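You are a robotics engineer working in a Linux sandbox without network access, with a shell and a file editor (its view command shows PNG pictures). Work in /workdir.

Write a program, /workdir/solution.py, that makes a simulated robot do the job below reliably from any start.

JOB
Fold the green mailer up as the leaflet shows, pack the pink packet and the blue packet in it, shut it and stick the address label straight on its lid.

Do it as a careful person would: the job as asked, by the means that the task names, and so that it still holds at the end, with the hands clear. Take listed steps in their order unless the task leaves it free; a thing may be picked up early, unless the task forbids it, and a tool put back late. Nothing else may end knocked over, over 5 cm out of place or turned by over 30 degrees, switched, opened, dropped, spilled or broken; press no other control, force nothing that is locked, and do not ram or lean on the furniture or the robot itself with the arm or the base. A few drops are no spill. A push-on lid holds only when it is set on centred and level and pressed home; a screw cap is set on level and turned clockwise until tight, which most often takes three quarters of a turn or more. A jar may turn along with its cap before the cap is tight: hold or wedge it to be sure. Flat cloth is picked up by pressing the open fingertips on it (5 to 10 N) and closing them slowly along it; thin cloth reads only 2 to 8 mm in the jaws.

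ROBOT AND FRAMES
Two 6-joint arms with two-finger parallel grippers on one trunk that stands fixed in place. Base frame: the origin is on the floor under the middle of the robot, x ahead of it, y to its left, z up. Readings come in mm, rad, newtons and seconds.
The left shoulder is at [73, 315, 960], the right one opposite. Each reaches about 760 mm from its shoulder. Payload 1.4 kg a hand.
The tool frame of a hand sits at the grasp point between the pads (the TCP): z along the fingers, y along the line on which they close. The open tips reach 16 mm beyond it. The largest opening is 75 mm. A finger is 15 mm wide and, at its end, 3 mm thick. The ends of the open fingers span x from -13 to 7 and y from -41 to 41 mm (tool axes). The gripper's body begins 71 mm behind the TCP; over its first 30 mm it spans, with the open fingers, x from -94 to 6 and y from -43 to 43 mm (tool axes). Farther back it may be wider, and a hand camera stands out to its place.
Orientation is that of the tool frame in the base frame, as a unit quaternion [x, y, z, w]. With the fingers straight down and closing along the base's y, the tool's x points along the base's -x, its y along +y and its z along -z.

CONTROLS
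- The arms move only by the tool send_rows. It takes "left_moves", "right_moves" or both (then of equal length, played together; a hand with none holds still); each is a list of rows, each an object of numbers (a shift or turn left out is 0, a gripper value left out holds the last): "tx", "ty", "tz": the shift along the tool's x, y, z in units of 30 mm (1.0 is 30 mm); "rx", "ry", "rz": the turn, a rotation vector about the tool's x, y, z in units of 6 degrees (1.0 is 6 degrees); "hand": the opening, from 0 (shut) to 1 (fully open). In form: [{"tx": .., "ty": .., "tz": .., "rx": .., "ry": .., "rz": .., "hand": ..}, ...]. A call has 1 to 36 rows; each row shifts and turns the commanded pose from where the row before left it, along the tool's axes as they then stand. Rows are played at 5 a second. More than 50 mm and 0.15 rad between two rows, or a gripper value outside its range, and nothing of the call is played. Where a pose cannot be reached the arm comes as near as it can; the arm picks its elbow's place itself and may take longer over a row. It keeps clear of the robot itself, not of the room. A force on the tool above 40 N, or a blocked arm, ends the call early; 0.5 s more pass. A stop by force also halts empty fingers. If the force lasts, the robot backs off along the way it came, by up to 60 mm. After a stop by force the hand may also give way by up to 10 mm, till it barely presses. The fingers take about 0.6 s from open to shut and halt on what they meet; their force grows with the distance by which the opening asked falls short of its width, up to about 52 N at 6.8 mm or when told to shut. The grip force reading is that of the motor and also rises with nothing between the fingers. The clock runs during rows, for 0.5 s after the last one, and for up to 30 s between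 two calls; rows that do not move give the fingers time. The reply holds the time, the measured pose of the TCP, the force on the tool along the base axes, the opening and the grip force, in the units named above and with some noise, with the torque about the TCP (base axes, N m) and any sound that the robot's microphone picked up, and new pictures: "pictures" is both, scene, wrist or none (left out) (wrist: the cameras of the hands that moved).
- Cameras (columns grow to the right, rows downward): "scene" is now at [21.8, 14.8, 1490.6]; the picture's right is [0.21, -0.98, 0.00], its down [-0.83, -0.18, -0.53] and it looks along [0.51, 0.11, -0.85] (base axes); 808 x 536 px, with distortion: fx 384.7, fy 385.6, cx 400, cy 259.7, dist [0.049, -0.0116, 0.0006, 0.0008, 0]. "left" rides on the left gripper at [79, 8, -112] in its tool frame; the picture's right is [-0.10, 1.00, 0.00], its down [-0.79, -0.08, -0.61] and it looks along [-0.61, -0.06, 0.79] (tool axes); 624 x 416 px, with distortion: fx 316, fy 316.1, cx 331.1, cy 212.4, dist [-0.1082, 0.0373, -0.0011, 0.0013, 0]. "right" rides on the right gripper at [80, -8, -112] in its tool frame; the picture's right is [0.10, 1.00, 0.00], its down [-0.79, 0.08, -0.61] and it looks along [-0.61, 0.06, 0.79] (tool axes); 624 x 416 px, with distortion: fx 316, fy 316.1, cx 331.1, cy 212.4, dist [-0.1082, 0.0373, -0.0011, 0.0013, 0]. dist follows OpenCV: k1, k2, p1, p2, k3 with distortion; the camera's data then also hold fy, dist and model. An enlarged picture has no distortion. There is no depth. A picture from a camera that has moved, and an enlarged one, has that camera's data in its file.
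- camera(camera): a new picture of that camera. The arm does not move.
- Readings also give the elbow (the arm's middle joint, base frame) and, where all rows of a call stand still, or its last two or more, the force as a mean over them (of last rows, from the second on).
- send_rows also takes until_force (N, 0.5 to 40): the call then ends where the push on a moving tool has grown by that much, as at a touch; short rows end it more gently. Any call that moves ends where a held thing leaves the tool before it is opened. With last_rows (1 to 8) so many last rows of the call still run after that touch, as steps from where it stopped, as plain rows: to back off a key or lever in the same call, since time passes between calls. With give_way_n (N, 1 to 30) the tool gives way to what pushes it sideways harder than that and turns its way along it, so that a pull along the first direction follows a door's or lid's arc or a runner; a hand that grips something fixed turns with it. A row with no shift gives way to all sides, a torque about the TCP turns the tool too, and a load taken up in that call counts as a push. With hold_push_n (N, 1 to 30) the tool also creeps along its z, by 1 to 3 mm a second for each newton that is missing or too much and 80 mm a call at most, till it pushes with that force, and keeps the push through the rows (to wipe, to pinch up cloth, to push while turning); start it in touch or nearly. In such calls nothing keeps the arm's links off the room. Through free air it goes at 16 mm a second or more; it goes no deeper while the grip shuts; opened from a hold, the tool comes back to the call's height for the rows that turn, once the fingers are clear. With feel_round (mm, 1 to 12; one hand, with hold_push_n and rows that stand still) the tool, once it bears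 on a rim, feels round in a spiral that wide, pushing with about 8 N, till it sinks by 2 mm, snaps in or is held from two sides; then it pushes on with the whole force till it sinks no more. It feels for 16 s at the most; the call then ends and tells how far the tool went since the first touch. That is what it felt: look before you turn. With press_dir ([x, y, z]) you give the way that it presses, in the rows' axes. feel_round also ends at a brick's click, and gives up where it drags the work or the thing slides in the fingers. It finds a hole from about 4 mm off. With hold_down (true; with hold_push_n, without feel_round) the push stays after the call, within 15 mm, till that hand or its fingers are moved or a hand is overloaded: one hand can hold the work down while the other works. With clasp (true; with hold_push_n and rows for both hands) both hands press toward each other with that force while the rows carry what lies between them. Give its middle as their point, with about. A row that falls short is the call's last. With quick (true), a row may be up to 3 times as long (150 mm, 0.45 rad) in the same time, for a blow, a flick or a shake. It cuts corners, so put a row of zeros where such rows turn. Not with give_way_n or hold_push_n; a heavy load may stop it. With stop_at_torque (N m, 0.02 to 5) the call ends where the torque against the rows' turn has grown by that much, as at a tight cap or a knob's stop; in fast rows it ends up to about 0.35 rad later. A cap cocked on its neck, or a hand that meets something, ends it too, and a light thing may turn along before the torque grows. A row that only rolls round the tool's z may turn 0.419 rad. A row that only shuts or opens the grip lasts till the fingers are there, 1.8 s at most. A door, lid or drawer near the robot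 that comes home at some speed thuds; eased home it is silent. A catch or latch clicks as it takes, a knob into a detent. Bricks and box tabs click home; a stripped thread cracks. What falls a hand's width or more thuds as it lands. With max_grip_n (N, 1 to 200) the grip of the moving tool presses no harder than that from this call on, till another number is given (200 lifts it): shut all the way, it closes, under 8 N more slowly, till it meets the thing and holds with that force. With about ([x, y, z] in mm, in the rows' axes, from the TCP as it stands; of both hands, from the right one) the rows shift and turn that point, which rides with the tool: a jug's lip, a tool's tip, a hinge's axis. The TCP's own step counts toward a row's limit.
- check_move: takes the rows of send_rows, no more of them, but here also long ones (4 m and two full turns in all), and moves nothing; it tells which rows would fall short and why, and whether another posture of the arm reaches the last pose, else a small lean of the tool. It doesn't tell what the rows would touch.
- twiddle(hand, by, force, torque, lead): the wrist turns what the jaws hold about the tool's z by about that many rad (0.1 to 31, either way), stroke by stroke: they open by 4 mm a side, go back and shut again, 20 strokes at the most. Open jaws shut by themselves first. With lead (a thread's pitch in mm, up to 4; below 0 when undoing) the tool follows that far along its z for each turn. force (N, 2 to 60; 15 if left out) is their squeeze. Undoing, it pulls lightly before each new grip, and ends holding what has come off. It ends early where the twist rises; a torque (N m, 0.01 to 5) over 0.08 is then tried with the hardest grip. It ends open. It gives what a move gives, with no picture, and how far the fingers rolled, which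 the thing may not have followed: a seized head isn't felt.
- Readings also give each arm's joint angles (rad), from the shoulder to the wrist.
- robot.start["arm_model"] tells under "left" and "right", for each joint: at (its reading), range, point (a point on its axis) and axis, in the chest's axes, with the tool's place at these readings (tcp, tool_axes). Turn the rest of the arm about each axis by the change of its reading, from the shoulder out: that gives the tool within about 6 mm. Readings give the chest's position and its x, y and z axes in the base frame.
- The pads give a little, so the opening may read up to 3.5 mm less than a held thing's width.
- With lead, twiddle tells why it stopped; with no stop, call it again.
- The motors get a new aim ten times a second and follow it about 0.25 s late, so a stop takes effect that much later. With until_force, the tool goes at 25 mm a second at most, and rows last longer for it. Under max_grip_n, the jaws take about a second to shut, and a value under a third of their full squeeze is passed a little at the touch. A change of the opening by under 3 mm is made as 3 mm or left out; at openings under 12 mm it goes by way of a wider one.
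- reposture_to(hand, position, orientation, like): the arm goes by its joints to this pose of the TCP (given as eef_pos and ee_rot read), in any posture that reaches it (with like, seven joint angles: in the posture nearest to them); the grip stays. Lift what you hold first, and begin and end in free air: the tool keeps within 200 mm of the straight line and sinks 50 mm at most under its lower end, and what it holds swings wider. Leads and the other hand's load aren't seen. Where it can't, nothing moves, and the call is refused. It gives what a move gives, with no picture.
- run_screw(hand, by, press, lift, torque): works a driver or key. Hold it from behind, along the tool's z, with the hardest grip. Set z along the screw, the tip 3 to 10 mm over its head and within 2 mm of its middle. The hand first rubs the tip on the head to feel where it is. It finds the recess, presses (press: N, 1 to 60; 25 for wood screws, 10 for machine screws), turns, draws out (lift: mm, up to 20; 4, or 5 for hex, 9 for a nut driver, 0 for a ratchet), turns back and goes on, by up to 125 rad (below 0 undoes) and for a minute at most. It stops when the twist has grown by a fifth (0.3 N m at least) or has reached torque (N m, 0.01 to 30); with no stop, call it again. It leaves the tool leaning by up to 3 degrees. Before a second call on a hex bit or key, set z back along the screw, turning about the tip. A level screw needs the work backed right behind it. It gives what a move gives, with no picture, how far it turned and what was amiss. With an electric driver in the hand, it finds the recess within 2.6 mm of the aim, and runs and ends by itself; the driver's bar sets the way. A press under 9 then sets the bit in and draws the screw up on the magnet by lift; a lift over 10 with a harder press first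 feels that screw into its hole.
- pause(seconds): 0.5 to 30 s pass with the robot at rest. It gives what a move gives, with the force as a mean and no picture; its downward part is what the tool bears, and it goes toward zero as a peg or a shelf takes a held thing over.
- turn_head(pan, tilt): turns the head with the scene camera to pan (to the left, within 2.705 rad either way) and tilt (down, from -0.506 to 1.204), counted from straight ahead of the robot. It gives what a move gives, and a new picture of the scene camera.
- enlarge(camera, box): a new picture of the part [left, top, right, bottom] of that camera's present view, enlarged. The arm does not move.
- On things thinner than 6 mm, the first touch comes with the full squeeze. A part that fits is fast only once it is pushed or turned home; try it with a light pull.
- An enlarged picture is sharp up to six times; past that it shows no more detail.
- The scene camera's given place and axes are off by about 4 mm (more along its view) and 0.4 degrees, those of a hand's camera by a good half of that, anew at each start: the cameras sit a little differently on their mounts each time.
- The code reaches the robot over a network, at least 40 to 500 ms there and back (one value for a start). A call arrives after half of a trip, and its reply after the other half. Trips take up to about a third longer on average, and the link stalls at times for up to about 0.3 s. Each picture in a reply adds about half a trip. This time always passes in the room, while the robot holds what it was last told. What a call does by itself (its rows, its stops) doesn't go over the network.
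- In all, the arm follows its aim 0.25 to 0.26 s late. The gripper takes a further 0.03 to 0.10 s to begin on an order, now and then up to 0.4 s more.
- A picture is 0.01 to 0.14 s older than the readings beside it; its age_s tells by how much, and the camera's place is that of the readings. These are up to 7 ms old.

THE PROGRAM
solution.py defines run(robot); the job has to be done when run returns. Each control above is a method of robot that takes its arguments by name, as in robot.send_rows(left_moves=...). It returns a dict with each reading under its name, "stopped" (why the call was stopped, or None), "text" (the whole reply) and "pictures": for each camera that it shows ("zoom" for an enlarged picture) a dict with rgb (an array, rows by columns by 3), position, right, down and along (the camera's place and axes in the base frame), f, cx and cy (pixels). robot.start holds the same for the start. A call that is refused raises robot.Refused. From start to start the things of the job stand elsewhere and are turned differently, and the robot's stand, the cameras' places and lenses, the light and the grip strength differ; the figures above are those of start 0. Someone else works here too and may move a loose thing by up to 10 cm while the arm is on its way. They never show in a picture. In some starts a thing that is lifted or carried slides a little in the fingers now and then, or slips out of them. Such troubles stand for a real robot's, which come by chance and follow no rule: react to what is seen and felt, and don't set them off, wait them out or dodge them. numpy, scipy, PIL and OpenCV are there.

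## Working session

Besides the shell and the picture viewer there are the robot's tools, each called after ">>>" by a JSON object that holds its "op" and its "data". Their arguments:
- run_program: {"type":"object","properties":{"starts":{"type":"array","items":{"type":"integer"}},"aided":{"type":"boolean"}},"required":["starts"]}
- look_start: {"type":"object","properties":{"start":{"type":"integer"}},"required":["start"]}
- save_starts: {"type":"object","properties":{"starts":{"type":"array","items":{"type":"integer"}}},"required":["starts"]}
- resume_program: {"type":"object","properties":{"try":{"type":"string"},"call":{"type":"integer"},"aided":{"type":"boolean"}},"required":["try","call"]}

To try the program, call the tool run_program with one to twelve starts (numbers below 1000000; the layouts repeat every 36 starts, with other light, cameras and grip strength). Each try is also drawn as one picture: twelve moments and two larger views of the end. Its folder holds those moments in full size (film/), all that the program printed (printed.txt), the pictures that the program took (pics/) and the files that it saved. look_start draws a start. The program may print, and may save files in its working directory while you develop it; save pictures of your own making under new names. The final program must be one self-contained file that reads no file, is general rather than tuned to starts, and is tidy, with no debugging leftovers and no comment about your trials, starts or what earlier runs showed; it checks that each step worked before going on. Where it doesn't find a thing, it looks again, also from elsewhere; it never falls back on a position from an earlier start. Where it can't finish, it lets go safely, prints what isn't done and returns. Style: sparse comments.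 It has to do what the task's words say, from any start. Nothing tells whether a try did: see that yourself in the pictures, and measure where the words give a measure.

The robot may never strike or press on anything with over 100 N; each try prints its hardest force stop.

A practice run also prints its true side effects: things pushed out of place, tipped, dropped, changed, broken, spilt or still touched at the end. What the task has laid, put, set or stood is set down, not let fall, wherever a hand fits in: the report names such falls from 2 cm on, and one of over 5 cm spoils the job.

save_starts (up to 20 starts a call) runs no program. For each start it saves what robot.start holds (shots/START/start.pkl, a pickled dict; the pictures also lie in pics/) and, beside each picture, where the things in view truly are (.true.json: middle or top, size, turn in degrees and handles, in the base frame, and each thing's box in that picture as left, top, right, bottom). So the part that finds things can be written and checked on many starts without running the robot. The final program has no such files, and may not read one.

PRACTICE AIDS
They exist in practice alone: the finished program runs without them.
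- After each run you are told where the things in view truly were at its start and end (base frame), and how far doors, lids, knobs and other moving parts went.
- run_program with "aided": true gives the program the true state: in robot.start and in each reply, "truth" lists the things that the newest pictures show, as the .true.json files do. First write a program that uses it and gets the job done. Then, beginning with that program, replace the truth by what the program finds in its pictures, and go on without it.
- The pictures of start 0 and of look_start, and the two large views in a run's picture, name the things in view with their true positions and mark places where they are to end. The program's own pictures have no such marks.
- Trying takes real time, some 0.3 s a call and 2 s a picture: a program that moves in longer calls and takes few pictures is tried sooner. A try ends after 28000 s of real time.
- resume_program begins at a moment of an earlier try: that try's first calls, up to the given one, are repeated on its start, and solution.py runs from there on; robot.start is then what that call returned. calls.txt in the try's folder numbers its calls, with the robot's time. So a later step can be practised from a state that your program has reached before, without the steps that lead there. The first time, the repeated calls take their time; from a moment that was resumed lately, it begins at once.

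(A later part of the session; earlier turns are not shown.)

```bash
cd /workdir; cat src/lid.py src/label.py; cat src/dev2.py
```

```text
class Closer(Folder):
    def crease(self, flap, side, holder):
        """Take a flap of the lid by its faces and twist it about its crease."""
        arm = self.hand(side)

        def twisted(share, u, v, slant, ahead):
            angles = {**self.angles, flap: 102 * share}
            pose = panel_pose(flap, angles) @ gripping(side * u, v, 90 + side * (90 + slant), -side)
            pose = tipped(pose[:3, 3], crease_line(flap, angles)[1], max(0, ahead - 102 * share)) @ pose
            return self.stage({arm: Touch(self.place @ pose, on=(flap,)), **holder}, angles)

        def clear(stage, opening):
            touch = stage.hands[arm]
            return [stage._replace(hands={arm: backed(touch, -k * touch.pose[:3, 2], opening=opening), **holder}) for k in (0, 45)]

        def stages(*settings):
            return clear(twisted(0, *settings), 60) + clear(twisted(0.55, *settings), 24) + [twisted(1, *settings)]

        spot = [(30, 0, 48), (268, 260, 276), (60, 5, 90)] if flap == "tuck" else [(103, 97, 108), (190, 170, 200), (30, -10, 70)]
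        settings = self.present("crease a flap of the lid", stages, spot + [(0, 0, 35)], holder)
        flat = twisted(0, *settings).hands[arm]
        self.grasp(arm, flat, -45 * flat.pose[:3, 2], 60)
        self.glide(*[{arm: twisted(share, *settings).hands[arm]} for share in np.linspace(0.1, 1, 10)])
        self.snap("twisted")
        self.robot.pause(seconds=3)
        self.glide(*[{arm: twisted(share, *settings).hands[arm]} for share in (0.85, 0.7, 0.55)])
        self.angles[flap] = 55
        self.leave(arm, -45 * arm.goal[:3, 2], 24)

    def hold_front(self, side):
        arm = self.hand(side)
        self.travel(self.hand(-side), self.resting(self.hand(-side)))
        self.look()
        settings = self.plan("hold the box", lambda *s: [self.stage({arm: self.front_grip(self.place, {}, *s, side)})], [(10, -20, 40), (30, 0, 45)])
        grip = self.front_grip(self.place, {}, *settings, side)._replace(force=-6 * UP)
        self.grasp(arm, grip, 60 * UP, 30)
        self.glide({arm: grip}, rows=3)
        return {arm: grip}

    def near_home(self, x, y, yaw):
        return frame(turn(UP, yaw) @ self.home[:3, :3], self.home[:3, 3] + [x, y, 0])

    def present(self, what, make, ranges, holder):
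        """Plan a step along with the place of the box, and bring the box there with the hand that holds it."""
        (arm, grip), = holder.items()

        def slid(x, y, yaw):
            return self.near_home(x, y, yaw) @ inverse(self.place)

        def stages(*settings):
            move = slid(*settings[-3:])
            return [Stage({a: carried(t, move) for a, t in s.hands.items()}, move @ s.place, s.angles) for s in make(*settings[:-3])]

        *settings, x, y, yaw = self.plan(what, stages, ranges + [(0, -10, 40), (0, -60, 60), (-15 * arm.side, -45, 45)])
        goal = carried(grip, slid(x, y, yaw))
        self.travel(self.hand(arm.side), self.resting(self.hand(arm.side)))
        self.glide({arm: backed(grip, NONE)}, {arm: backed(goal, NONE)})
        self.settle(arm)
        holder[arm], self.place = goal, slid(x, y, yaw) @ self.place
        self.glide(holder, rows=3)
        self.look()
        return settings

    def let_go(self, arm):
        self.leave(arm, 65 * UP, 24)

    def clamping(self, side, lid, u, v, slant, opening=0.0, place=None):
        """The hand on the lid and a wing that is folded onto it, one finger lying against the lid."""
        angles, place = {**self.angles, "lid": lid, ("wing", side): 172}, self.place if place is None else place
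        grip = shifted(gripping(side * u, v, 90 + side * (90 + slant), -side), max(2, opening / 2 - 4) * UP)
        return self.stage({self.hand(side): Touch(place @ panel_pose("lid", angles) @ grip, opening, on=("lid", ("wing", side)))}, angles, place)

    def unclamping(self, side, lid, grip, place=None):
        stage = self.clamping(side, lid, *grip, 60, place)
        return [stage._replace(hands={arm: backed(t, k * side * stage.place[:3, 0]) for arm, t in stage.hands.items()}) for k in (0, 55)]

    def flatten_wing(self, side, holder, swung):
        """Fold a creased wing right onto the lid, so that it will stay past the square."""
        arm, lid = self.hand(side), self.angles["lid"]

        def pushing(away, force, *grip):
            stage = self.clamping(side, lid, *grip)
            outward = side * self.place[:3, 0]
            return stage._replace(hands={arm: backed(stage.hands[arm], away * outward, opening=64, force=-force * outward), **holder})

        grip = self.present("flatten a wing", lambda *s: [pushing(68, 0, *s), pushing(0, 0, *s), self.clamping(side, swung, *s)],
                            [(44, 38, 48), (190, 176, 200), (0, -30, 30)], holder)
        steps = [{arm: pushing(*state, *grip).hands[arm]} for state in ((68, 0), (54, 0), (27, 3.5), (0, 2.5))]
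        self.travel(arm, steps[0][arm])
        self.glide(*steps[1:], step=7)
        self.snap("pushed")
        self.hold(arm, 1, 0)
        self.glide(self.clamping(side, lid, *grip).hands, rows=2)
        if not 4 < arm.opening < 12:
            raise Failed("a wing did not fold")
        self.angles["wing", side] = 100
        return grip

    def fold_right_wing(self):
        holder = self.hold_front(-1)
        if self.angles["wing", 1] < 40:
            self.crease(("wing", 1), 1, holder)
        lid = self.angles["lid"]
        grip = self.flatten_wing(1, holder, lid)
        self.glide(*[stage.hands for stage in self.unclamping(1, lid, grip)], rows=6)
        self.let_go(self.left)

    def swing_lid(self):
        left, right = self.arms
        holder = self.hold_front(1)
        for flap in ("tuck", ("wing", -1)):
            if self.angles[flap] < 40:
                self.crease(flap, -1, holder)
        lid = self.angles["lid"]
        grip = self.flatten_wing(-1, holder, 45)
        self.let_go(right)
        self.travel(right, self.resting(right))
        self.glide(*[{left: self.clamping(-1, angle, *grip).hands[left]._replace(force=-2.5 * UP)} for angle in np.linspace(lid, 45, 12)])
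        self.snap("swung")
        self.robot.pause(seconds=4)
        shift = self.plan("set the box down", lambda *s: self.unclamping(-1, 16, grip, self.near_home(*s)), [(0, -10, 40), (0, -60, 60), (28, 15, 45)])
        self.glide(*[self.clamping(-1, angle, *grip).hands for angle in (36, 26, 16)])
        self.place, self.angles["lid"] = self.near_home(*shift), 16
        self.glide(self.clamping(-1, 16, *grip).hands, *[stage.hands for stage in self.unclamping(-1, 16, grip)], rows=8)

    def shut_lid(self):
        """With the left hand as a stop behind the box, one right finger bends the tuck in and the other lowers the lid."""
        left, right = self.arms
        lid, rest, behind = self.angles["lid"], self.angles["tuck"], self.place[:3, 1]

        def tucking(angle, tuck, depth, closing, u, lean, back, *stop):
            angles, R = {"lid": angle, "tuck": tuck}, turn([-1, 0, 0], back) @ leaning(lean, 0, 90)
            lower = self.nudging(angles, "tuck", u, depth, R, 0, 1)
            upper = self.nudging(angles, "lid", u, 28, R, 0, -1, moments={"lid": closing})
            span = (lower.pose[:3, 3] - upper.pose[:3, 3]) @ upper.axes[0] / max(0.1, lower.pose[:3, 1] @ upper.axes[0])
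            touch = self.nudging(angles, "tuck", u, depth, R, min(span + 8 * (not closing), 72), 1, 2)
            touch = touch._replace(force=touch.force + upper.force, on=("lid", "tuck"))
            held = self.nudging(angles, "back", u, 20, leaning(*stop, -1))
            return self.stage({right: touch, left: held._replace(force=-max(0, touch.force @ behind - 0.5) * behind)}, angles)

        def shutting(angle, push, u, lean, back, *stop):
            angles = {"lid": angle, "tuck": np.interp(angle, [67, 90], [103, 90])}
            touch = self.nudging(angles, "lid", u, 26, turn([-1, 0, 0], back) @ leaning(lean, 0, 90), 56, -1, 2)
            return self.stage({right: touch._replace(force=-push * UP)}, angles)

        def stages(*settings):
            first, *later = (tucking(*course[i], *settings) for i in (0, 4, 8, -1))
            return [first._replace(hands={arm: backed(t, away[arm]) for arm, t in first.hands.items()}), *later, shutting(90, 12, *settings)]

        away = {left: 15 * behind + 15 * UP, right: 30 * UP}
        course = [(*state, 11, 0) for state in [*np.linspace((lid, rest), (40, rest + 14), 4), (43, 82), (45, 91), (46, 100)]]
        course += [(48, 108, 16, 0), (53, 111, 20, 150), (58, 111, 23, 250), (63, 111, 25, 280), (68, 109, 26, 300)]
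        settings = self.plan("shut the lid", stages, [(18, 14, 30), (20, 0, 45), (-26, -40, -15), (55, 20, 75), (25, 0, 50), (80, -90, 130)])
        steps = [tucking(*state, *settings).hands for state in course]
        self.approach(left, backed(steps[0][left], NONE), away[left])
        self.approach(right, backed(steps[0][right], 8 * UP), away[right])
        self.guide([{right: hands[right]} for hands in steps[:3]], limit=3)
        for part in (steps[3:5], steps[5:7], steps[7:9], steps[9:10], steps[10:11], steps[11:]):
            self.guide(part, limit=4)
            self.snap("tuck", "right")
        self.glide({left: backed(steps[-1][left], 3 * behind), **shutting(68, 2, *settings).hands}, rows=4)
        self.snap("free", "right")
        self.guide([shutting(angle, 4, *settings).hands for angle in (74, 80, 85, 89)], limit=6)
        self.snap("down", "right")
        self.glide(shutting(90, 14, *settings).hands, rows=4)
        self.snap("pressed", "right")
        self.robot.pause(seconds=10)
        self.angles.update({"lid": 90, "tuck": 90})
        self.leave(right, 70 * UP)
        self.leave(left, away[left])
LABEL = np.array([100.0, 92.0])
LABEL_SPOT = np.array([18.0, 1.5, 64.0])


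def label_grip(label, dip, slant, camera, droop=0.0, shift=0.0):
    """Fingers on the label's near corner, bending it up by `dip`; the rest of it slopes by `droop`."""
    near = tipped([0, 46, 0], [-1, 0, 0], droop) @ tipped([0, -15, 0], [-1, 0, 0], dip - droop)
    return Touch(label @ near @ shifted(gripping(-camera * (33 + shift), -32, 90 + slant, camera), -CARD / 2 * UP))


class Labeller(Closer):
    def plan_label(self, label, place):
        left, right = self.arms
        spot = place @ frame(None, LABEL_SPOT)

        def stages(camera, slant, take, lay, *pin):
            taken = label_grip(label, take, -camera * slant, camera)
            laid = label_grip(spot, lay, -camera * slant, camera, self.droop(lay))._replace(on=("lid", "tuck", "front"))
            held = {left: self.rubbing(-1, 0, 5, *pin, place)}
            return [self.stage({right: backed(taken, d, opening=18 + take)}, place=place) for d in (NONE, -25 * label[:3, 1], 60 * UP)] + [
                self.stage({right: backed(laid, d, opening=12), **held}, place=place) for d in (NONE, -35 * place[:3, 1])] + [
                self.stage({right: backed(laid, 60 * UP)}, place=place)]

        return self.plan("stick the label on", stages, [(30, -30, 55), (8, 6, 50), (10, 8, 50)] + PIN[1:], ways=[(-1,), (1,)])

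    def droop(self, dip):
        return max(0.0, (23 - dip) / 2.2)

    def rubbing(self, side, u, v, right, back, spin, place=None):
        place = self.place if place is None else place
        return Touch(place @ posed(leaning(right, back, spin, side), LABEL_SPOT + [u, v, 2]), force=-7 * UP, near=25)

    def stick_label(self):
        left, right = self.arms
        label = self.label
        camera, slant, take, lay, *pin = self.plan_label(label, self.place)
        grip = partial(label_grip, slant=-camera * slant, camera=camera)
        self.travel(left, self.resting(left))
        taken = grip(label, take)
        self.approach(right, backed(taken, NONE, opening=14 + take), -25 * label[:3, 1])
        self.glide({right: taken}, rows=6, max_grip_n=200)
        self.snap("pinched", "right")
        rolled = carried(taken, label @ tipped([-camera * 17, 0, 0], [0, camera, 0], 16) @ inverse(label))
        self.glide({right: rolled}, rows=4)
        self.glide({right: backed(rolled, 55 * UP + 10 * camera * label[:3, 0])}, step=6)
        self.snap("peeled", "right")
        if right.miss()[2] > 7:
            raise Failed("the label does not come off the feeder")
        self.glide({right: grip(shifted(label, 70 * UP), take, droop=take)})
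        self.snap("lifted", "right")
        spot = self.place @ frame(None, LABEL_SPOT)
        self.travel(right, grip(shifted(spot, 70 * UP), lay, droop=lay))
        self.glide({right: grip(shifted(spot, 45 * UP), lay, droop=lay)})
        self.settle(right)
        self.snap("over")
        self.glide({right: grip(shifted(spot, 15 * UP), lay, droop=lay)}, step=4)
        self.snap("near")
        self.glide(*[{right: grip(spot, lay, droop=droop)} for droop in np.linspace(lay, lay / 2, 4)], step=3)
        self.snap("half")
        self.glide(*[{right: grip(spot, lay, droop=droop)} for droop in np.linspace(lay / 2, 1, 4)], step=3)
        self.settle(right)
        self.snap("laid")
        self.press({left: self.rubbing(-1, 0, 5, *pin)})
        self.snap("held")
        self.leave(right, -35 * self.place[:3, 1] + 15 * UP, 12)
        self.snap("free")
        self.travel(right, self.resting(right))
        self.leave(left, 12 * UP)
        for u, v in ((0, 31), (33, 31), (33, 0), (33, -31), (0, -31), (-33, -31), (-33, 0), (-33, 31)):
            dab = self.rubbing(-1, u, v, *pin)
            self.glide(*[{left: t} for t in (backed(dab, 10 * UP), backed(dab, NONE), dab, dab, backed(dab, NONE), backed(dab, 10 * UP))], rows=2)
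        self.travel(left, self.resting(left))
        self.snap("done")
import os, pickle, base64, sys, io, zlib, time
np.set_printoptions(precision=1, suppress=True, linewidth=170)
LOG=None; DRY=False; T0=time.time(); NSNAP=[0]
def log(*a):
    global LOG
    LOG = LOG or open('log.txt', 'w'); print(*a, file=LOG, flush=True)
WATCH=['green mailer']; QUIET=False
NAMES={'front wall':'front','back wall':'back','lid':'lid','tuck flap':'tuck'}
for _w,_s in(('right',1),('left',-1)):
    for _a,_b in(('front ear',)*2,('back ear',)*2,('lid wing','wing'),('outer wall','outer'),('wall top','top'),('inner wall','inner')): NAMES[f'{_w} {_a}']=(_b,_s)
def short(k): return k if isinstance(k,str) else 'LR'[k[1]>0]+''.join(w[0] for w in k[0].split())
def true_angles(r): return {NAMES[t['name'][13:]]:t['now'] for t in r.get('truth',[]) if 'now' in t and t['name'][13:] in NAMES}
def told(r):
    o=[f"{t['name'][:5]} {[round(c) for c in t['centre']]} {t['yaw']:.0f} tilt {t.get('tilt')}"+(f" z {t['foot_top_z']}" if t['name'][0]!='g' else '') for t in r.get('truth',[]) if t['name'] in WATCH]
    return ' '.join(o+['%s=%.0f'%(short(k),v) for k,v in sorted(true_angles(r).items(),key=lambda kv:short(kv[0])) if abs(v)>1.5 and not(QUIET and abs(v-90)<4)])
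def snap(b,tag,cam='scene'):
    if cam=='scene':
        c=b.cam; p=apply(b.place,[0,20,50])-c['position']; x,y=[c[k]+c['f']*(p@c[d])/(p@c['along']) for k,d in(('cx','right'),('cy','down'))]
        r=b.robot.enlarge(camera=cam,box=[int(x-150),int(y-110),int(x+150),int(y+90)]); cam='zoom'
    else: r=b.robot.camera(camera=cam)
    cv2.imwrite(f's{NSNAP[0]:03d}_{tag}.png',r['pictures'][cam]['rgb'][:,:,::-1]); NSNAP[0]+=1
    log('*',tag,'t',b.reply.get('t'),told(r),'open',[a.opening for a in b.arms]); return r
def true_look(b):
    r=snap(b,'look')
    for t in r['truth']:
        if t['name']=='green mailer': b.place=frame(rot_z(math.radians(t['yaw'])),[*t['centre'][:2],740])
    b.angles.update(true_angles(r))
def trace(b,arm,t,miss,extra): log('   ',arm.name[0],'miss',miss,'F',t.axes@t.force,'extra',extra[:t.free],'read',-t.axes@arm.force)
def worst(make,settings,room):
    w={}
    for i,st in enumerate(make(*settings)):
        for k,v in margins(st,room).items():
            if v<float(os.environ.get("SHOW",12)) and v<w.get(k,(99,))[0]: w[k]=(round(v),i)
    return w
def planned(b,what,make,s):
    w=worst(make,s,b.room); log('plan',what,np.array(s),w); b.drawn(what,make(*s))
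    for a in b.arms:
        m,i=w.get(a.name+' joints',(9,0))
        if m<3: log('   joints',a.name,np.round(a.solve(make(*s)[i].hands[a].pose),2).tolist())
Mover.snap=snap; Mover.trace=trace; Mover.planned=planned; Mover.drawn=lambda *a:None
if not hasattr(Folder,'look'): Mover.look=true_look
_take=Body.take
def take(self,reply):
    odd=[l for l in reply['text'].split('\n') if not l.startswith(('t:','left_','right_','chest','head pan','taken')) and not('joints allow' in l and '[0.0, 0.0]' not in l and '[0.0, -0.0]' not in l) and 'times;' not in l]
    if odd: log('!!',reply.get('t'),' | '.join(odd)[:300])
    return _take(self,reply)
Body.take=take
class Counted:
    def __init__(self,robot,n=0): self._r,self._n=robot,n; self.start,self.Refused=robot.start,robot.Refused
    def __getattr__(self,name):
        f=getattr(self._r,name)
        def call(**k):
            self._n+=1; return f(**k)
        return call
class _P(pickle.Pickler):
    def persistent_id(self,o):
        if isinstance(o,Counted): return 'robot'
        if isinstance(o,type) and globals().get(o.__name__) is o and o.__module__==Body.__module__: return o.__name__
def checkpoint(b,name):
    f=io.BytesIO(); keep=b.reply; b.reply={k:v for k,v in keep.items() if k!='pictures'}; _P(f).dump(b); b.reply=keep
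    pickle.dump((b.robot._n,zlib.compress(f.getvalue())),open(f'ck_{name}.pkl','wb')); log('== ck',name,'call',b.robot._n,'t',b.reply.get('t'),'real %.0f'%(time.time()-T0))
def restore(robot):
    n,blob=pickle.loads(base64.b64decode(RESUME[1])); robot=Counted(robot,n)
    class U(pickle.Unpickler):
        def persistent_load(self,k): return robot if k=='robot' else globals()[k]
    return U(io.BytesIO(zlib.decompress(blob))).load()
def staged(robot,make,stages,fix=lambda b:None):
    names=list(stages)
    if RESUME: b=restore(robot); i=names.index(RESUME[2] or RESUME[0])
    else: b=make(Counted(robot)); i=0
    fix(b)
    for k,n in enumerate(names[i:]):
        if k: checkpoint(b,n)
        if n==UNTIL: return
        try: stages[n](b)
        except Failed as e:
            if DRY: raise
            log('FAILED',e); b.snap('failed'); break
    checkpoint(b,'end')
```

```bash
cd /workdir; cat dry.py scan.py lib.py src/g1.py src/g2.py src/g3.py src/h1.py src/e12.py; cat rep.sh last.sh
```

```text
"""dry.py [words]: runs solution.py on a kinematic stand-in; prints plans and tight spots; draws the planned stages whose title has one of the words."""
import sys,pickle,numpy as np,cv2,os
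from scipy.spatial import ConvexHull
G={'__name__':'sol'}; exec(compile(open('/workdir/solution.py').read(),'/workdir/solution.py','exec'),G); globals().update({k:v for k,v in G.items() if k!='__name__'})
SHOTS=[]
def draw(b,st,tag):
    polys=[]
    for n,T in folded(st.angles).items():
        o=np.array(PANELS[n][3],float); polys.append((apply(st.place@T,np.c_[o,np.full(len(o),1.5)]),(70,170,70)))
    sol=[(apply(t.pose,V),(200,140,90) if a.side>0 else (90,140,220)) for a,t in st.hands.items() for V in hand_shape(t.opening).solids]+[(V,(170,170,170)) for k,V in b.things.items() if k!='leaflet']
    for V,col in sol:
        h=ConvexHull(V)
        for s,e in zip(h.simplices,h.equations): polys.append((V[s],tuple(float(c*(.65+.35*e[:3]@[-.4,.3,.85])) for c in col)))
    ims=[]; u=unit(st.place[:3,0]*[1,1,0]); v=np.cross(UP,u)
    for right,up in((u,v),(u,UP),(v,UP)):
        near=np.cross(right,up); im=np.full((250,310,3),245,np.uint8); c=st.place[:3,3]+30*v+[0,0,110]
        for V,col in sorted(polys,key=lambda p:(p[0]@near).mean()):
            p=np.c_[155+(V-c)@right*.6,150-(V-c)@up*.6].round().astype(np.int32); cv2.fillPoly(im,[p],col)
            if len(V)>3: cv2.polylines(im,[p],True,(0,70,0),1)
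        ims.append(im)
    cv2.putText(ims[0],tag,(4,16),0,.5,(0,0,0)); SHOTS.append(np.vstack(ims))
def planned(b,what,stages):
    if any(w in what for w in sys.argv[1:]):
        for st in stages: draw(b,st,what)
ROWS=[0]
class Any(float):
    __lt__=__gt__=lambda a,b:True
def play(self,paths,grips=None,leads=None,**o):
    st=self.parted(paths,grips or{},leads or{}); n=len(next(iter(st.values()))); ROWS[0]+=n*.2+.8
    for a in paths:
        for r in self.rows(a,st[a]):
            d=30*np.linalg.norm([r['tx'],r['ty'],r['tz']]); t=np.radians(6)*np.linalg.norm([r['rx'],r['ry'],r['rz']])
            if d>49 or t>.147: print('ROW TOO LONG',d,t)
        a.q=a.aim+FLEX*a.lead/(1/STIFFNESS+FLEX); a.opening=Any()
    return True
class Fake:
    start=pickle.load(open('/workdir/shots/25/start.pkl','rb')); Refused=Exception
    def __getattr__(s,n): return lambda **k:s.start
Body.play=play; Body.settle=lambda *a,**k:None; Mover.drawn=planned
Mover.trace=Mover.look=lambda *a,**k:None; Mover.snap=lambda *a,**k:{"truth":[]}
G['log']=print; G['checkpoint']=lambda b,n:print('==',n,'%.0f s'%ROWS[0]); G['DRY']=True
os.chdir('/workdir/tmp')
try: G['run'](Fake())
finally:
    if SHOTS: cv2.imwrite('/workdir/tmp/a.png',np.hstack(SHOTS[-5:]))
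"""scan.py 'code using b' 'angles dict' [xs] [ys] [yaws]: least plan margin by box pose"""
import sys
code,ang=sys.argv[1:3]; xs,ys,yaws=[eval(a) for a in (sys.argv[3:]+['(340,380,420)','(-50,0,60)','(-120,-105,-90,-75,-60,-45)'][len(sys.argv)-3:])]; sys.argv=sys.argv[:1]
exec(open('/workdir/dry.py').read().split("try: G['run']")[0])
res=[]
def planned(b,what,make,s):
    w=worst(make,s,b.room); res.append(min([(v[0],k) for k,v in w.items()]+[(12,'')]))
Mover.planned=planned; Mover.travel=lambda b,a,t:b.play({a:[a.solve(t.pose)]})
for x in xs:
  for y in ys:
    row=[]
    for yaw in yaws:
        b=restore(Fake()); fix(b); b.home=b.place=frame(rot_z(np.radians(yaw)),[x,y,740]); b.angles.update(eval(ang)); res.clear()
        try: eval(code); ok=' '
        except Failed as e: ok='!'
        m=min(res) if res else (0,'?'); row.append('%4d%s%-8s'%(m[0],ok,''.join(w[:n] for w,n in zip(m[1].split(),(1,6))) if ' ' in m[1] else m[1]))
    print(x,'%4d'%y,*row,flush=True)
import os,sys,json,glob,pickle,time
def load(G,*parts):
    for n in parts: exec(compile(open(f'/workdir/src/{n}.py').read(),f'/workdir/src/{n}.py','exec'),G)
    G['np'].set_printoptions(precision=1,suppress=True,linewidth=170)
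def truth(i):
    o={}
    for f in glob.glob(f'/workdir/shots/{i%36}/pics/*.true.json'):
        d=json.load(open(f))
        for t in (d if isinstance(d,list) else d.get('things',d)): o[t['name']]=t
    return o
def pic(f):
    import cv2
    d=json.load(open(f[:-4]+'.json')); d['rgb']=cv2.imread(f)[:,:,::-1]; return d
def fix(b):
    b.__class__=Closer
    b.home=frame(rot_z(math.radians(-90)),[380,0,740])
    if hasattr(b,'things'): return
    b.place=b.B; b.angles={**dict.fromkeys(PANELS,0.),'front':82}
    box=lambda x,y,yaw,a,c,h:apply(frame(rot_z(math.radians(yaw)),[x,y,740]),block((-a/2,a/2),(-c/2,c/2),(0,h)))
    b.things={'pink':box(367,291,-114,82,50,18),'blue':box(596,221,99,82,50,18),'feeder':box(570,-359,-86,120,150,75),'leaflet':np.array([[x+d*100,y,740+d*300] for x in(725,800) for y in(60,560) for d in(0,1)],float)}
    b.furnish(); b.cam={k:np.array(v) for k,v in CAM25.items()}
STAGES={'front':lambda b:(b.leave(b.left,10*UP),b.look(),b.raise_front()),
'back':lambda b:(b.travel(b.left,b.resting(b.left)),b.look(),b.raise_back(frame(rot_z(math.radians(-85)),[375,0,740])),b.look()),
'earsL':lambda b:b.fold_ears(-1),
'earsR':lambda b:b.fold_ears(1),
'rockR':lambda b:(b.look(),b.rock(1)),
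'sideR':lambda b:b.roll_side(1),
'rockL':lambda b:(b.look(),b.rock(-1)),
'sideL':lambda b:(b.roll_side(-1),b.look()),
'wings':lambda b:b.fold_right_wing(),
'swing':lambda b:b.swing_lid(),
'tuck':lambda b:(b.look(),b.shut_lid()),
'shut':lambda b:(b.look(),b.robot.pause(seconds=10),b.look())}
def run(robot): staged(robot,None,STAGES,fix)
WATCH.append('address label'); QUIET=True
def peel(b):
    b.__class__=Labeller
    b.label=P=frame(turn(UP,-86),[543,-362,815]); b.things['feeder']=apply(P,block((-60,60),(-15,96),(-75,0))); b.furnish()
    b.look(); b.stick_label()
STAGES={'label':peel}
V=int(os.environ.get('V') or int(os.getcwd().split('start')[1])//36)
WATCH[:]=['address label']
def make(robot):
    b=Labeller(robot); preset(b); b.B=frame(turn(UP,-90),[390,-9,740]); del b.things; return b
def lab(b,tag,pic=False):
    R=b.right; log(tag,'miss',R.miss(),'exert',R.exerted(),'read',R.force,'open',R.opening)
    if pic: k=b.place; b.place=shifted(b.label,-50*UP); b.snap(tag); b.place=k
VAR=[(33,6,40,'roll'),(33,6,40,'up'),(33,6,20,"up"),(0,0,20,'twist'),(40,30,8,'up'),(33,6,40,'yaw')]
def peel(b):
    L,R=b.arms; u,slant,dip,how=VAR[V]
    b.label=P=frame(turn(UP,-86),[543,-362,815]); b.things['feeder']=apply(P,block((-60,60),(-15,96),(-75,0))); b.furnish(); b.angles['front']=0
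    t=label_grip(P,dip,slant,-1,0,u-33); t=t._replace(at=apply(inverse(t.pose)@P,[min(u,33),-15,0]))
    b.travel(L,b.resting(L))
    b.approach(R,backed(t,NONE,opening=12+dip),-25*P[:3,1]); lab(b,'in')
    b.glide({R:t},rows=8); b.hold(R,2); lab(b,'shut',1)
    about=lambda p,ax,a:carried(t,P@tipped(p,ax,a)@inverse(P))
    if how=='up':
        for f in (2,4,6,8,10,12,14):
            b.glide({R:t._replace(force=f*UP)},rows=2); lab(b,'f%d'%f)
            if R.miss()[2]<-8: break
    if how=='roll':
        for a in (5,10,15,20,25): b.glide({R:about([16.7,0,0],[0,-1,0],a)},rows=2); lab(b,'r%d'%a,a in(10,25))
    if how=='twist':
        for a in (10,20,30,0,-15,-30,0): b.glide({R:about([0,0,0],[0,-1,0],a)},rows=2); lab(b,'t%d'%a,a in(30,-30))
    if how=='yaw':
        for a in (5,10,0,-5,-10,0): b.glide({R:about([0,0,0],UP,a)},rows=2); lab(b,'y%d'%a,a in(10,-10))
    lab(b,'after',1)
    b.glide({R:backed(t,20*UP)},rows=4); lab(b,'lift',1)
STAGES={'peel':peel}
def run(robot): staged(robot,make,STAGES,lambda b:(fix(b),setattr(b,'__class__',Labeller)))
import pickle,time
np.set_printoptions(precision=1, suppress=True, linewidth=170)
LOG=open('log.txt','w')
def log(*a): print(*a,file=LOG,flush=True)
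N=[0]
def noted(b,what,*a):
    if what=='sighting':
        v,F=a; im=np.nan_to_num(v.rgb)[:,:,::-1].astype(np.uint8).copy()
        for p in v.project(contour(v.eye,F.place,F.angles)[0]): cv2.circle(im,tuple(int(round(k)) for k in p),1,(0,0,255))
        cv2.imwrite('s%03d.jpg'%N[0],im); N[0]+=1; d=gap(F.place,b.place); log('sight t',b.reply.get('t'),F.agreed,F.missed,'%.1f %.1f'%(d[0],np.degrees(d[1])))
    else: r=a[0][len(b.errors):].reshape(-1,6); log('adjusted',b.errors,'\nrms',np.sqrt((r**2).mean(1)),b.place[:3,3])
Surveyor.noted=noted
def run(robot):
    b=Surveyor(robot); b.rest(); v=b.view(*AREA)
    b.place=fit_card(v,locate(v,frame(None,[450,-55,740]),b.angles,range(0,360,6),260),b.angles).place
    b.things={'leaflet':np.array([[x+d*100,y,740+d*300] for x in(540,800) for y in(30,560) for d in(0,1)],float),'feeder':block((200,700),(-600,-150),(740,815))}; b.furnish()
    b.view((140,-650),(760,-100)); b.view((180,0),(720,520))
    b.calibrate(10)
    log(b.reply['t'])
    pickle.dump((b.sight,b.errors,[(P,[(s.arm and s.arm.name,*s[1:]) for s in g]) for P,g in b.sightings]),open('cal.pkl','wb'))
    robot.turn_head(pan=2.5,tilt=0)
def first(b): b.B=frame(rot_z(-math.pi/2),[390,-8.6,740]); place(b,420,0,-72)
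def lift(b):
    L,R=b.arms
    b.swing({L:L.solve(b.B@aimed([-120,20,90],*along(0,35)))})
    edge_lift(b,R,[45,-59,0],[0,-1,0],63.2,[1,0,0],top=32); b.B=true_blank(b)
def front(b):
    L,R=b.arms; B=b.B; b.angles={'front':12}
    o=26; P=np.array([4,o/2,14.5]); al=30
    Rm=aimed([0,0,0],[0,sin(al),-cos(al)],[1,0,0])[:3,:3]@rot_y(-math.radians(28))
    E=lambda v,w:B@frame(Rm,np.array([40,v,w])-Rm@P)
    b.swing({R:R.solve(E(-135,50))},{R:o/75})
    pin(b,L,B@aimed([-18,27,3],*along(-8,43)),20,0)
    b.move(R,E(-130,6)); b.settle(R); show(b,'front',R)
    def A(a):
        s=np.interp(a,[35,60],[8,15])
        if a+al<90: return -59-63*cos(a)+s*sin(al)-1.5*sin(a),1.5+63*sin(a)-s*cos(al)-1.5*cos(a)
        return -59-(63-s)*cos(a)-1.5*sin(a),1.5+(63-s)*sin(a)-1.5*cos(a)
    b.move(R,E(-118,6),step=4); show(b,'in',R)
    arc(b,R,lambda a:E(*A(a)),[22,35,48,60,72,84,96,108,120,132,142],[0,-59,1.5],[-1,0,0],lambda a:moment(4.7,a,12),P,'front')
    snap(b,'top','right'); b.robot.pause(seconds=30); snap(b,'dwell','right')
    b.push(R,[E(*A(a)) for a in(120,100,80)],[0,0,0],P,step=10,rows=8); b.move(R,E(-90,100)); b.angles['front']=85; show(b,'off',R); snap(b,'off','right'); unpin(b,L,80); b.B=true_blank(b)
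def Hd(B,p,el,yaw=0): return B@aimed(p,[cos(el)*cos(yaw),cos(el)*sin(yaw),-sin(el)],[0,-1,0])
def Fk(B,th,u=-70,rho=52): return Hd(B,np.array([u,59,1.5])+turn([1,0,0],th)@[0,rho,-(3+4*sin(th))],np.interp(th,[20,40,90,140],[32,22,22,45]))
FO=74; FP=np.array([3,FO/2,14.5])
def fork(B,p,el,roll):
    z=np.array([cos(el),0,-sin(el)]); R0=aimed([0,0,0],z,[0,-1,0])[:3,:3]; assert R0[2,1]<0
    Rm=turn(z,roll)@R0; return B@frame(Rm,np.array(p)-Rm@FP)
def Fo(B,th): return fork(B,np.array([-75,59,1.5])+turn([1,0,0],th)@[0,52,-2.5],np.interp(th,[30,60,105],[26,20,20]),np.interp(th,[30,60,105],[20,35,60]))
def under(b):
    L,R=b.arms; B=b.B
    G=lambda w,lean=0:B@aimed([30,-60+lean*.8,w],[-sin(25),-sin(lean),-cos(25)],[1,0,0],[0,0,0])
    b.swing({R:R.solve(G(100)),L:L.solve(fork(B,[-165,108,60],26,10))},{R:.5,L:FO/75}); b.move(R,G(45),step=15); b.settle(R,tries=1); b.hold(R,1,0); show(b,'pinch',R)
    b.move(L,fork(B,[-165,128,26],26,10))
    b.push(R,[G(150,10)],[0,0,.4],step=15); snap(b,'lifted','left'); b.angles={'back':32,'front':85}
    b.move(L,[fork(B,[-140,112,26],26,10),Fo(B,31)],step=12); show(b,'in',L); snap(b,'in','left')
    b.push(R,[G(46)],[0,0,0],step=15); b.hold(R,1,.5); b.move(R,G(100)); b.B=true_blank(b)
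def back(b):
    L,R=b.arms; B=b.B
    H=B@aimed([52,-20,5],*along(180,42)); b.move(R,shifted(H,[0,0,95]),grip=0)
    pin(b,R,H,20,0); b.B=B=true_blank(b)
    arc(b,L,lambda t:Fo(B,t),[38,50,62,76,88,98],[0,59,1.5],[1,0,0],lambda a:moment(4.7,a)+27*cos(a),FP,key='back'); snap(b,'up','left')
    b.push(L,[Fo(B,a) for a in(90,75,60,45,35)],[0,0,0],rows=5); b.angles['back']=52; unpin(b,R,25); snap(b,'rest','left')
    T=Fo(B,35); b.move(L,shifted(T,-85*T[:3,2])); b.move(L,Hd(B,[-160,125,30],22),grip=0)
def over(b):
    L,R=b.arms; B=b.B
    pin(b,R,B@aimed([168,-12,5],*along(180,40)),20,.6)
    b.move(L,[Hd(B,[-90,122,30],22),Hd(B,[-70,112,32],22)],step=15); show(b,'again',L); snap(b,'again','left')
    arc(b,L,lambda t:Fk(B,t),[48,62,76,90,104,116,126,135,142],[0,59,1.5],[1,0,0],lambda a:moment(4.7,a,52),key='back'); snap(b,'top','left')
    b.robot.pause(seconds=20)
    b.push(L,[Fk(B,a) for a in(130,120,110,100,90,80,70)],[0,0,0],rows=7); b.angles['back']=82
    T=Fk(B,70); b.move(L,shifted(T,-90*T[:3,2])); show(b,'out',L); unpin(b,R,90); snap(b,'free'); b.B=true_blank(b)
def run(robot): staged(robot,make,[first,lift,front,under,back,over])
# rep.sh [regex from which traces are shown] [first pic] [n pics]: log of the last run + montage
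d=$(sh last.sh); awk "/${1:-NEVER}/{f=1} f||!/^    /" $d/log.txt | cut -c1-170; python3 mont.py $(ls $d/s0*.png | tail -n +$((${2:-0}+1)) | head -${3:-12}) -c 4 -w 440
ls -dt runs/*/ | head -${1:-1} | tail -1
```

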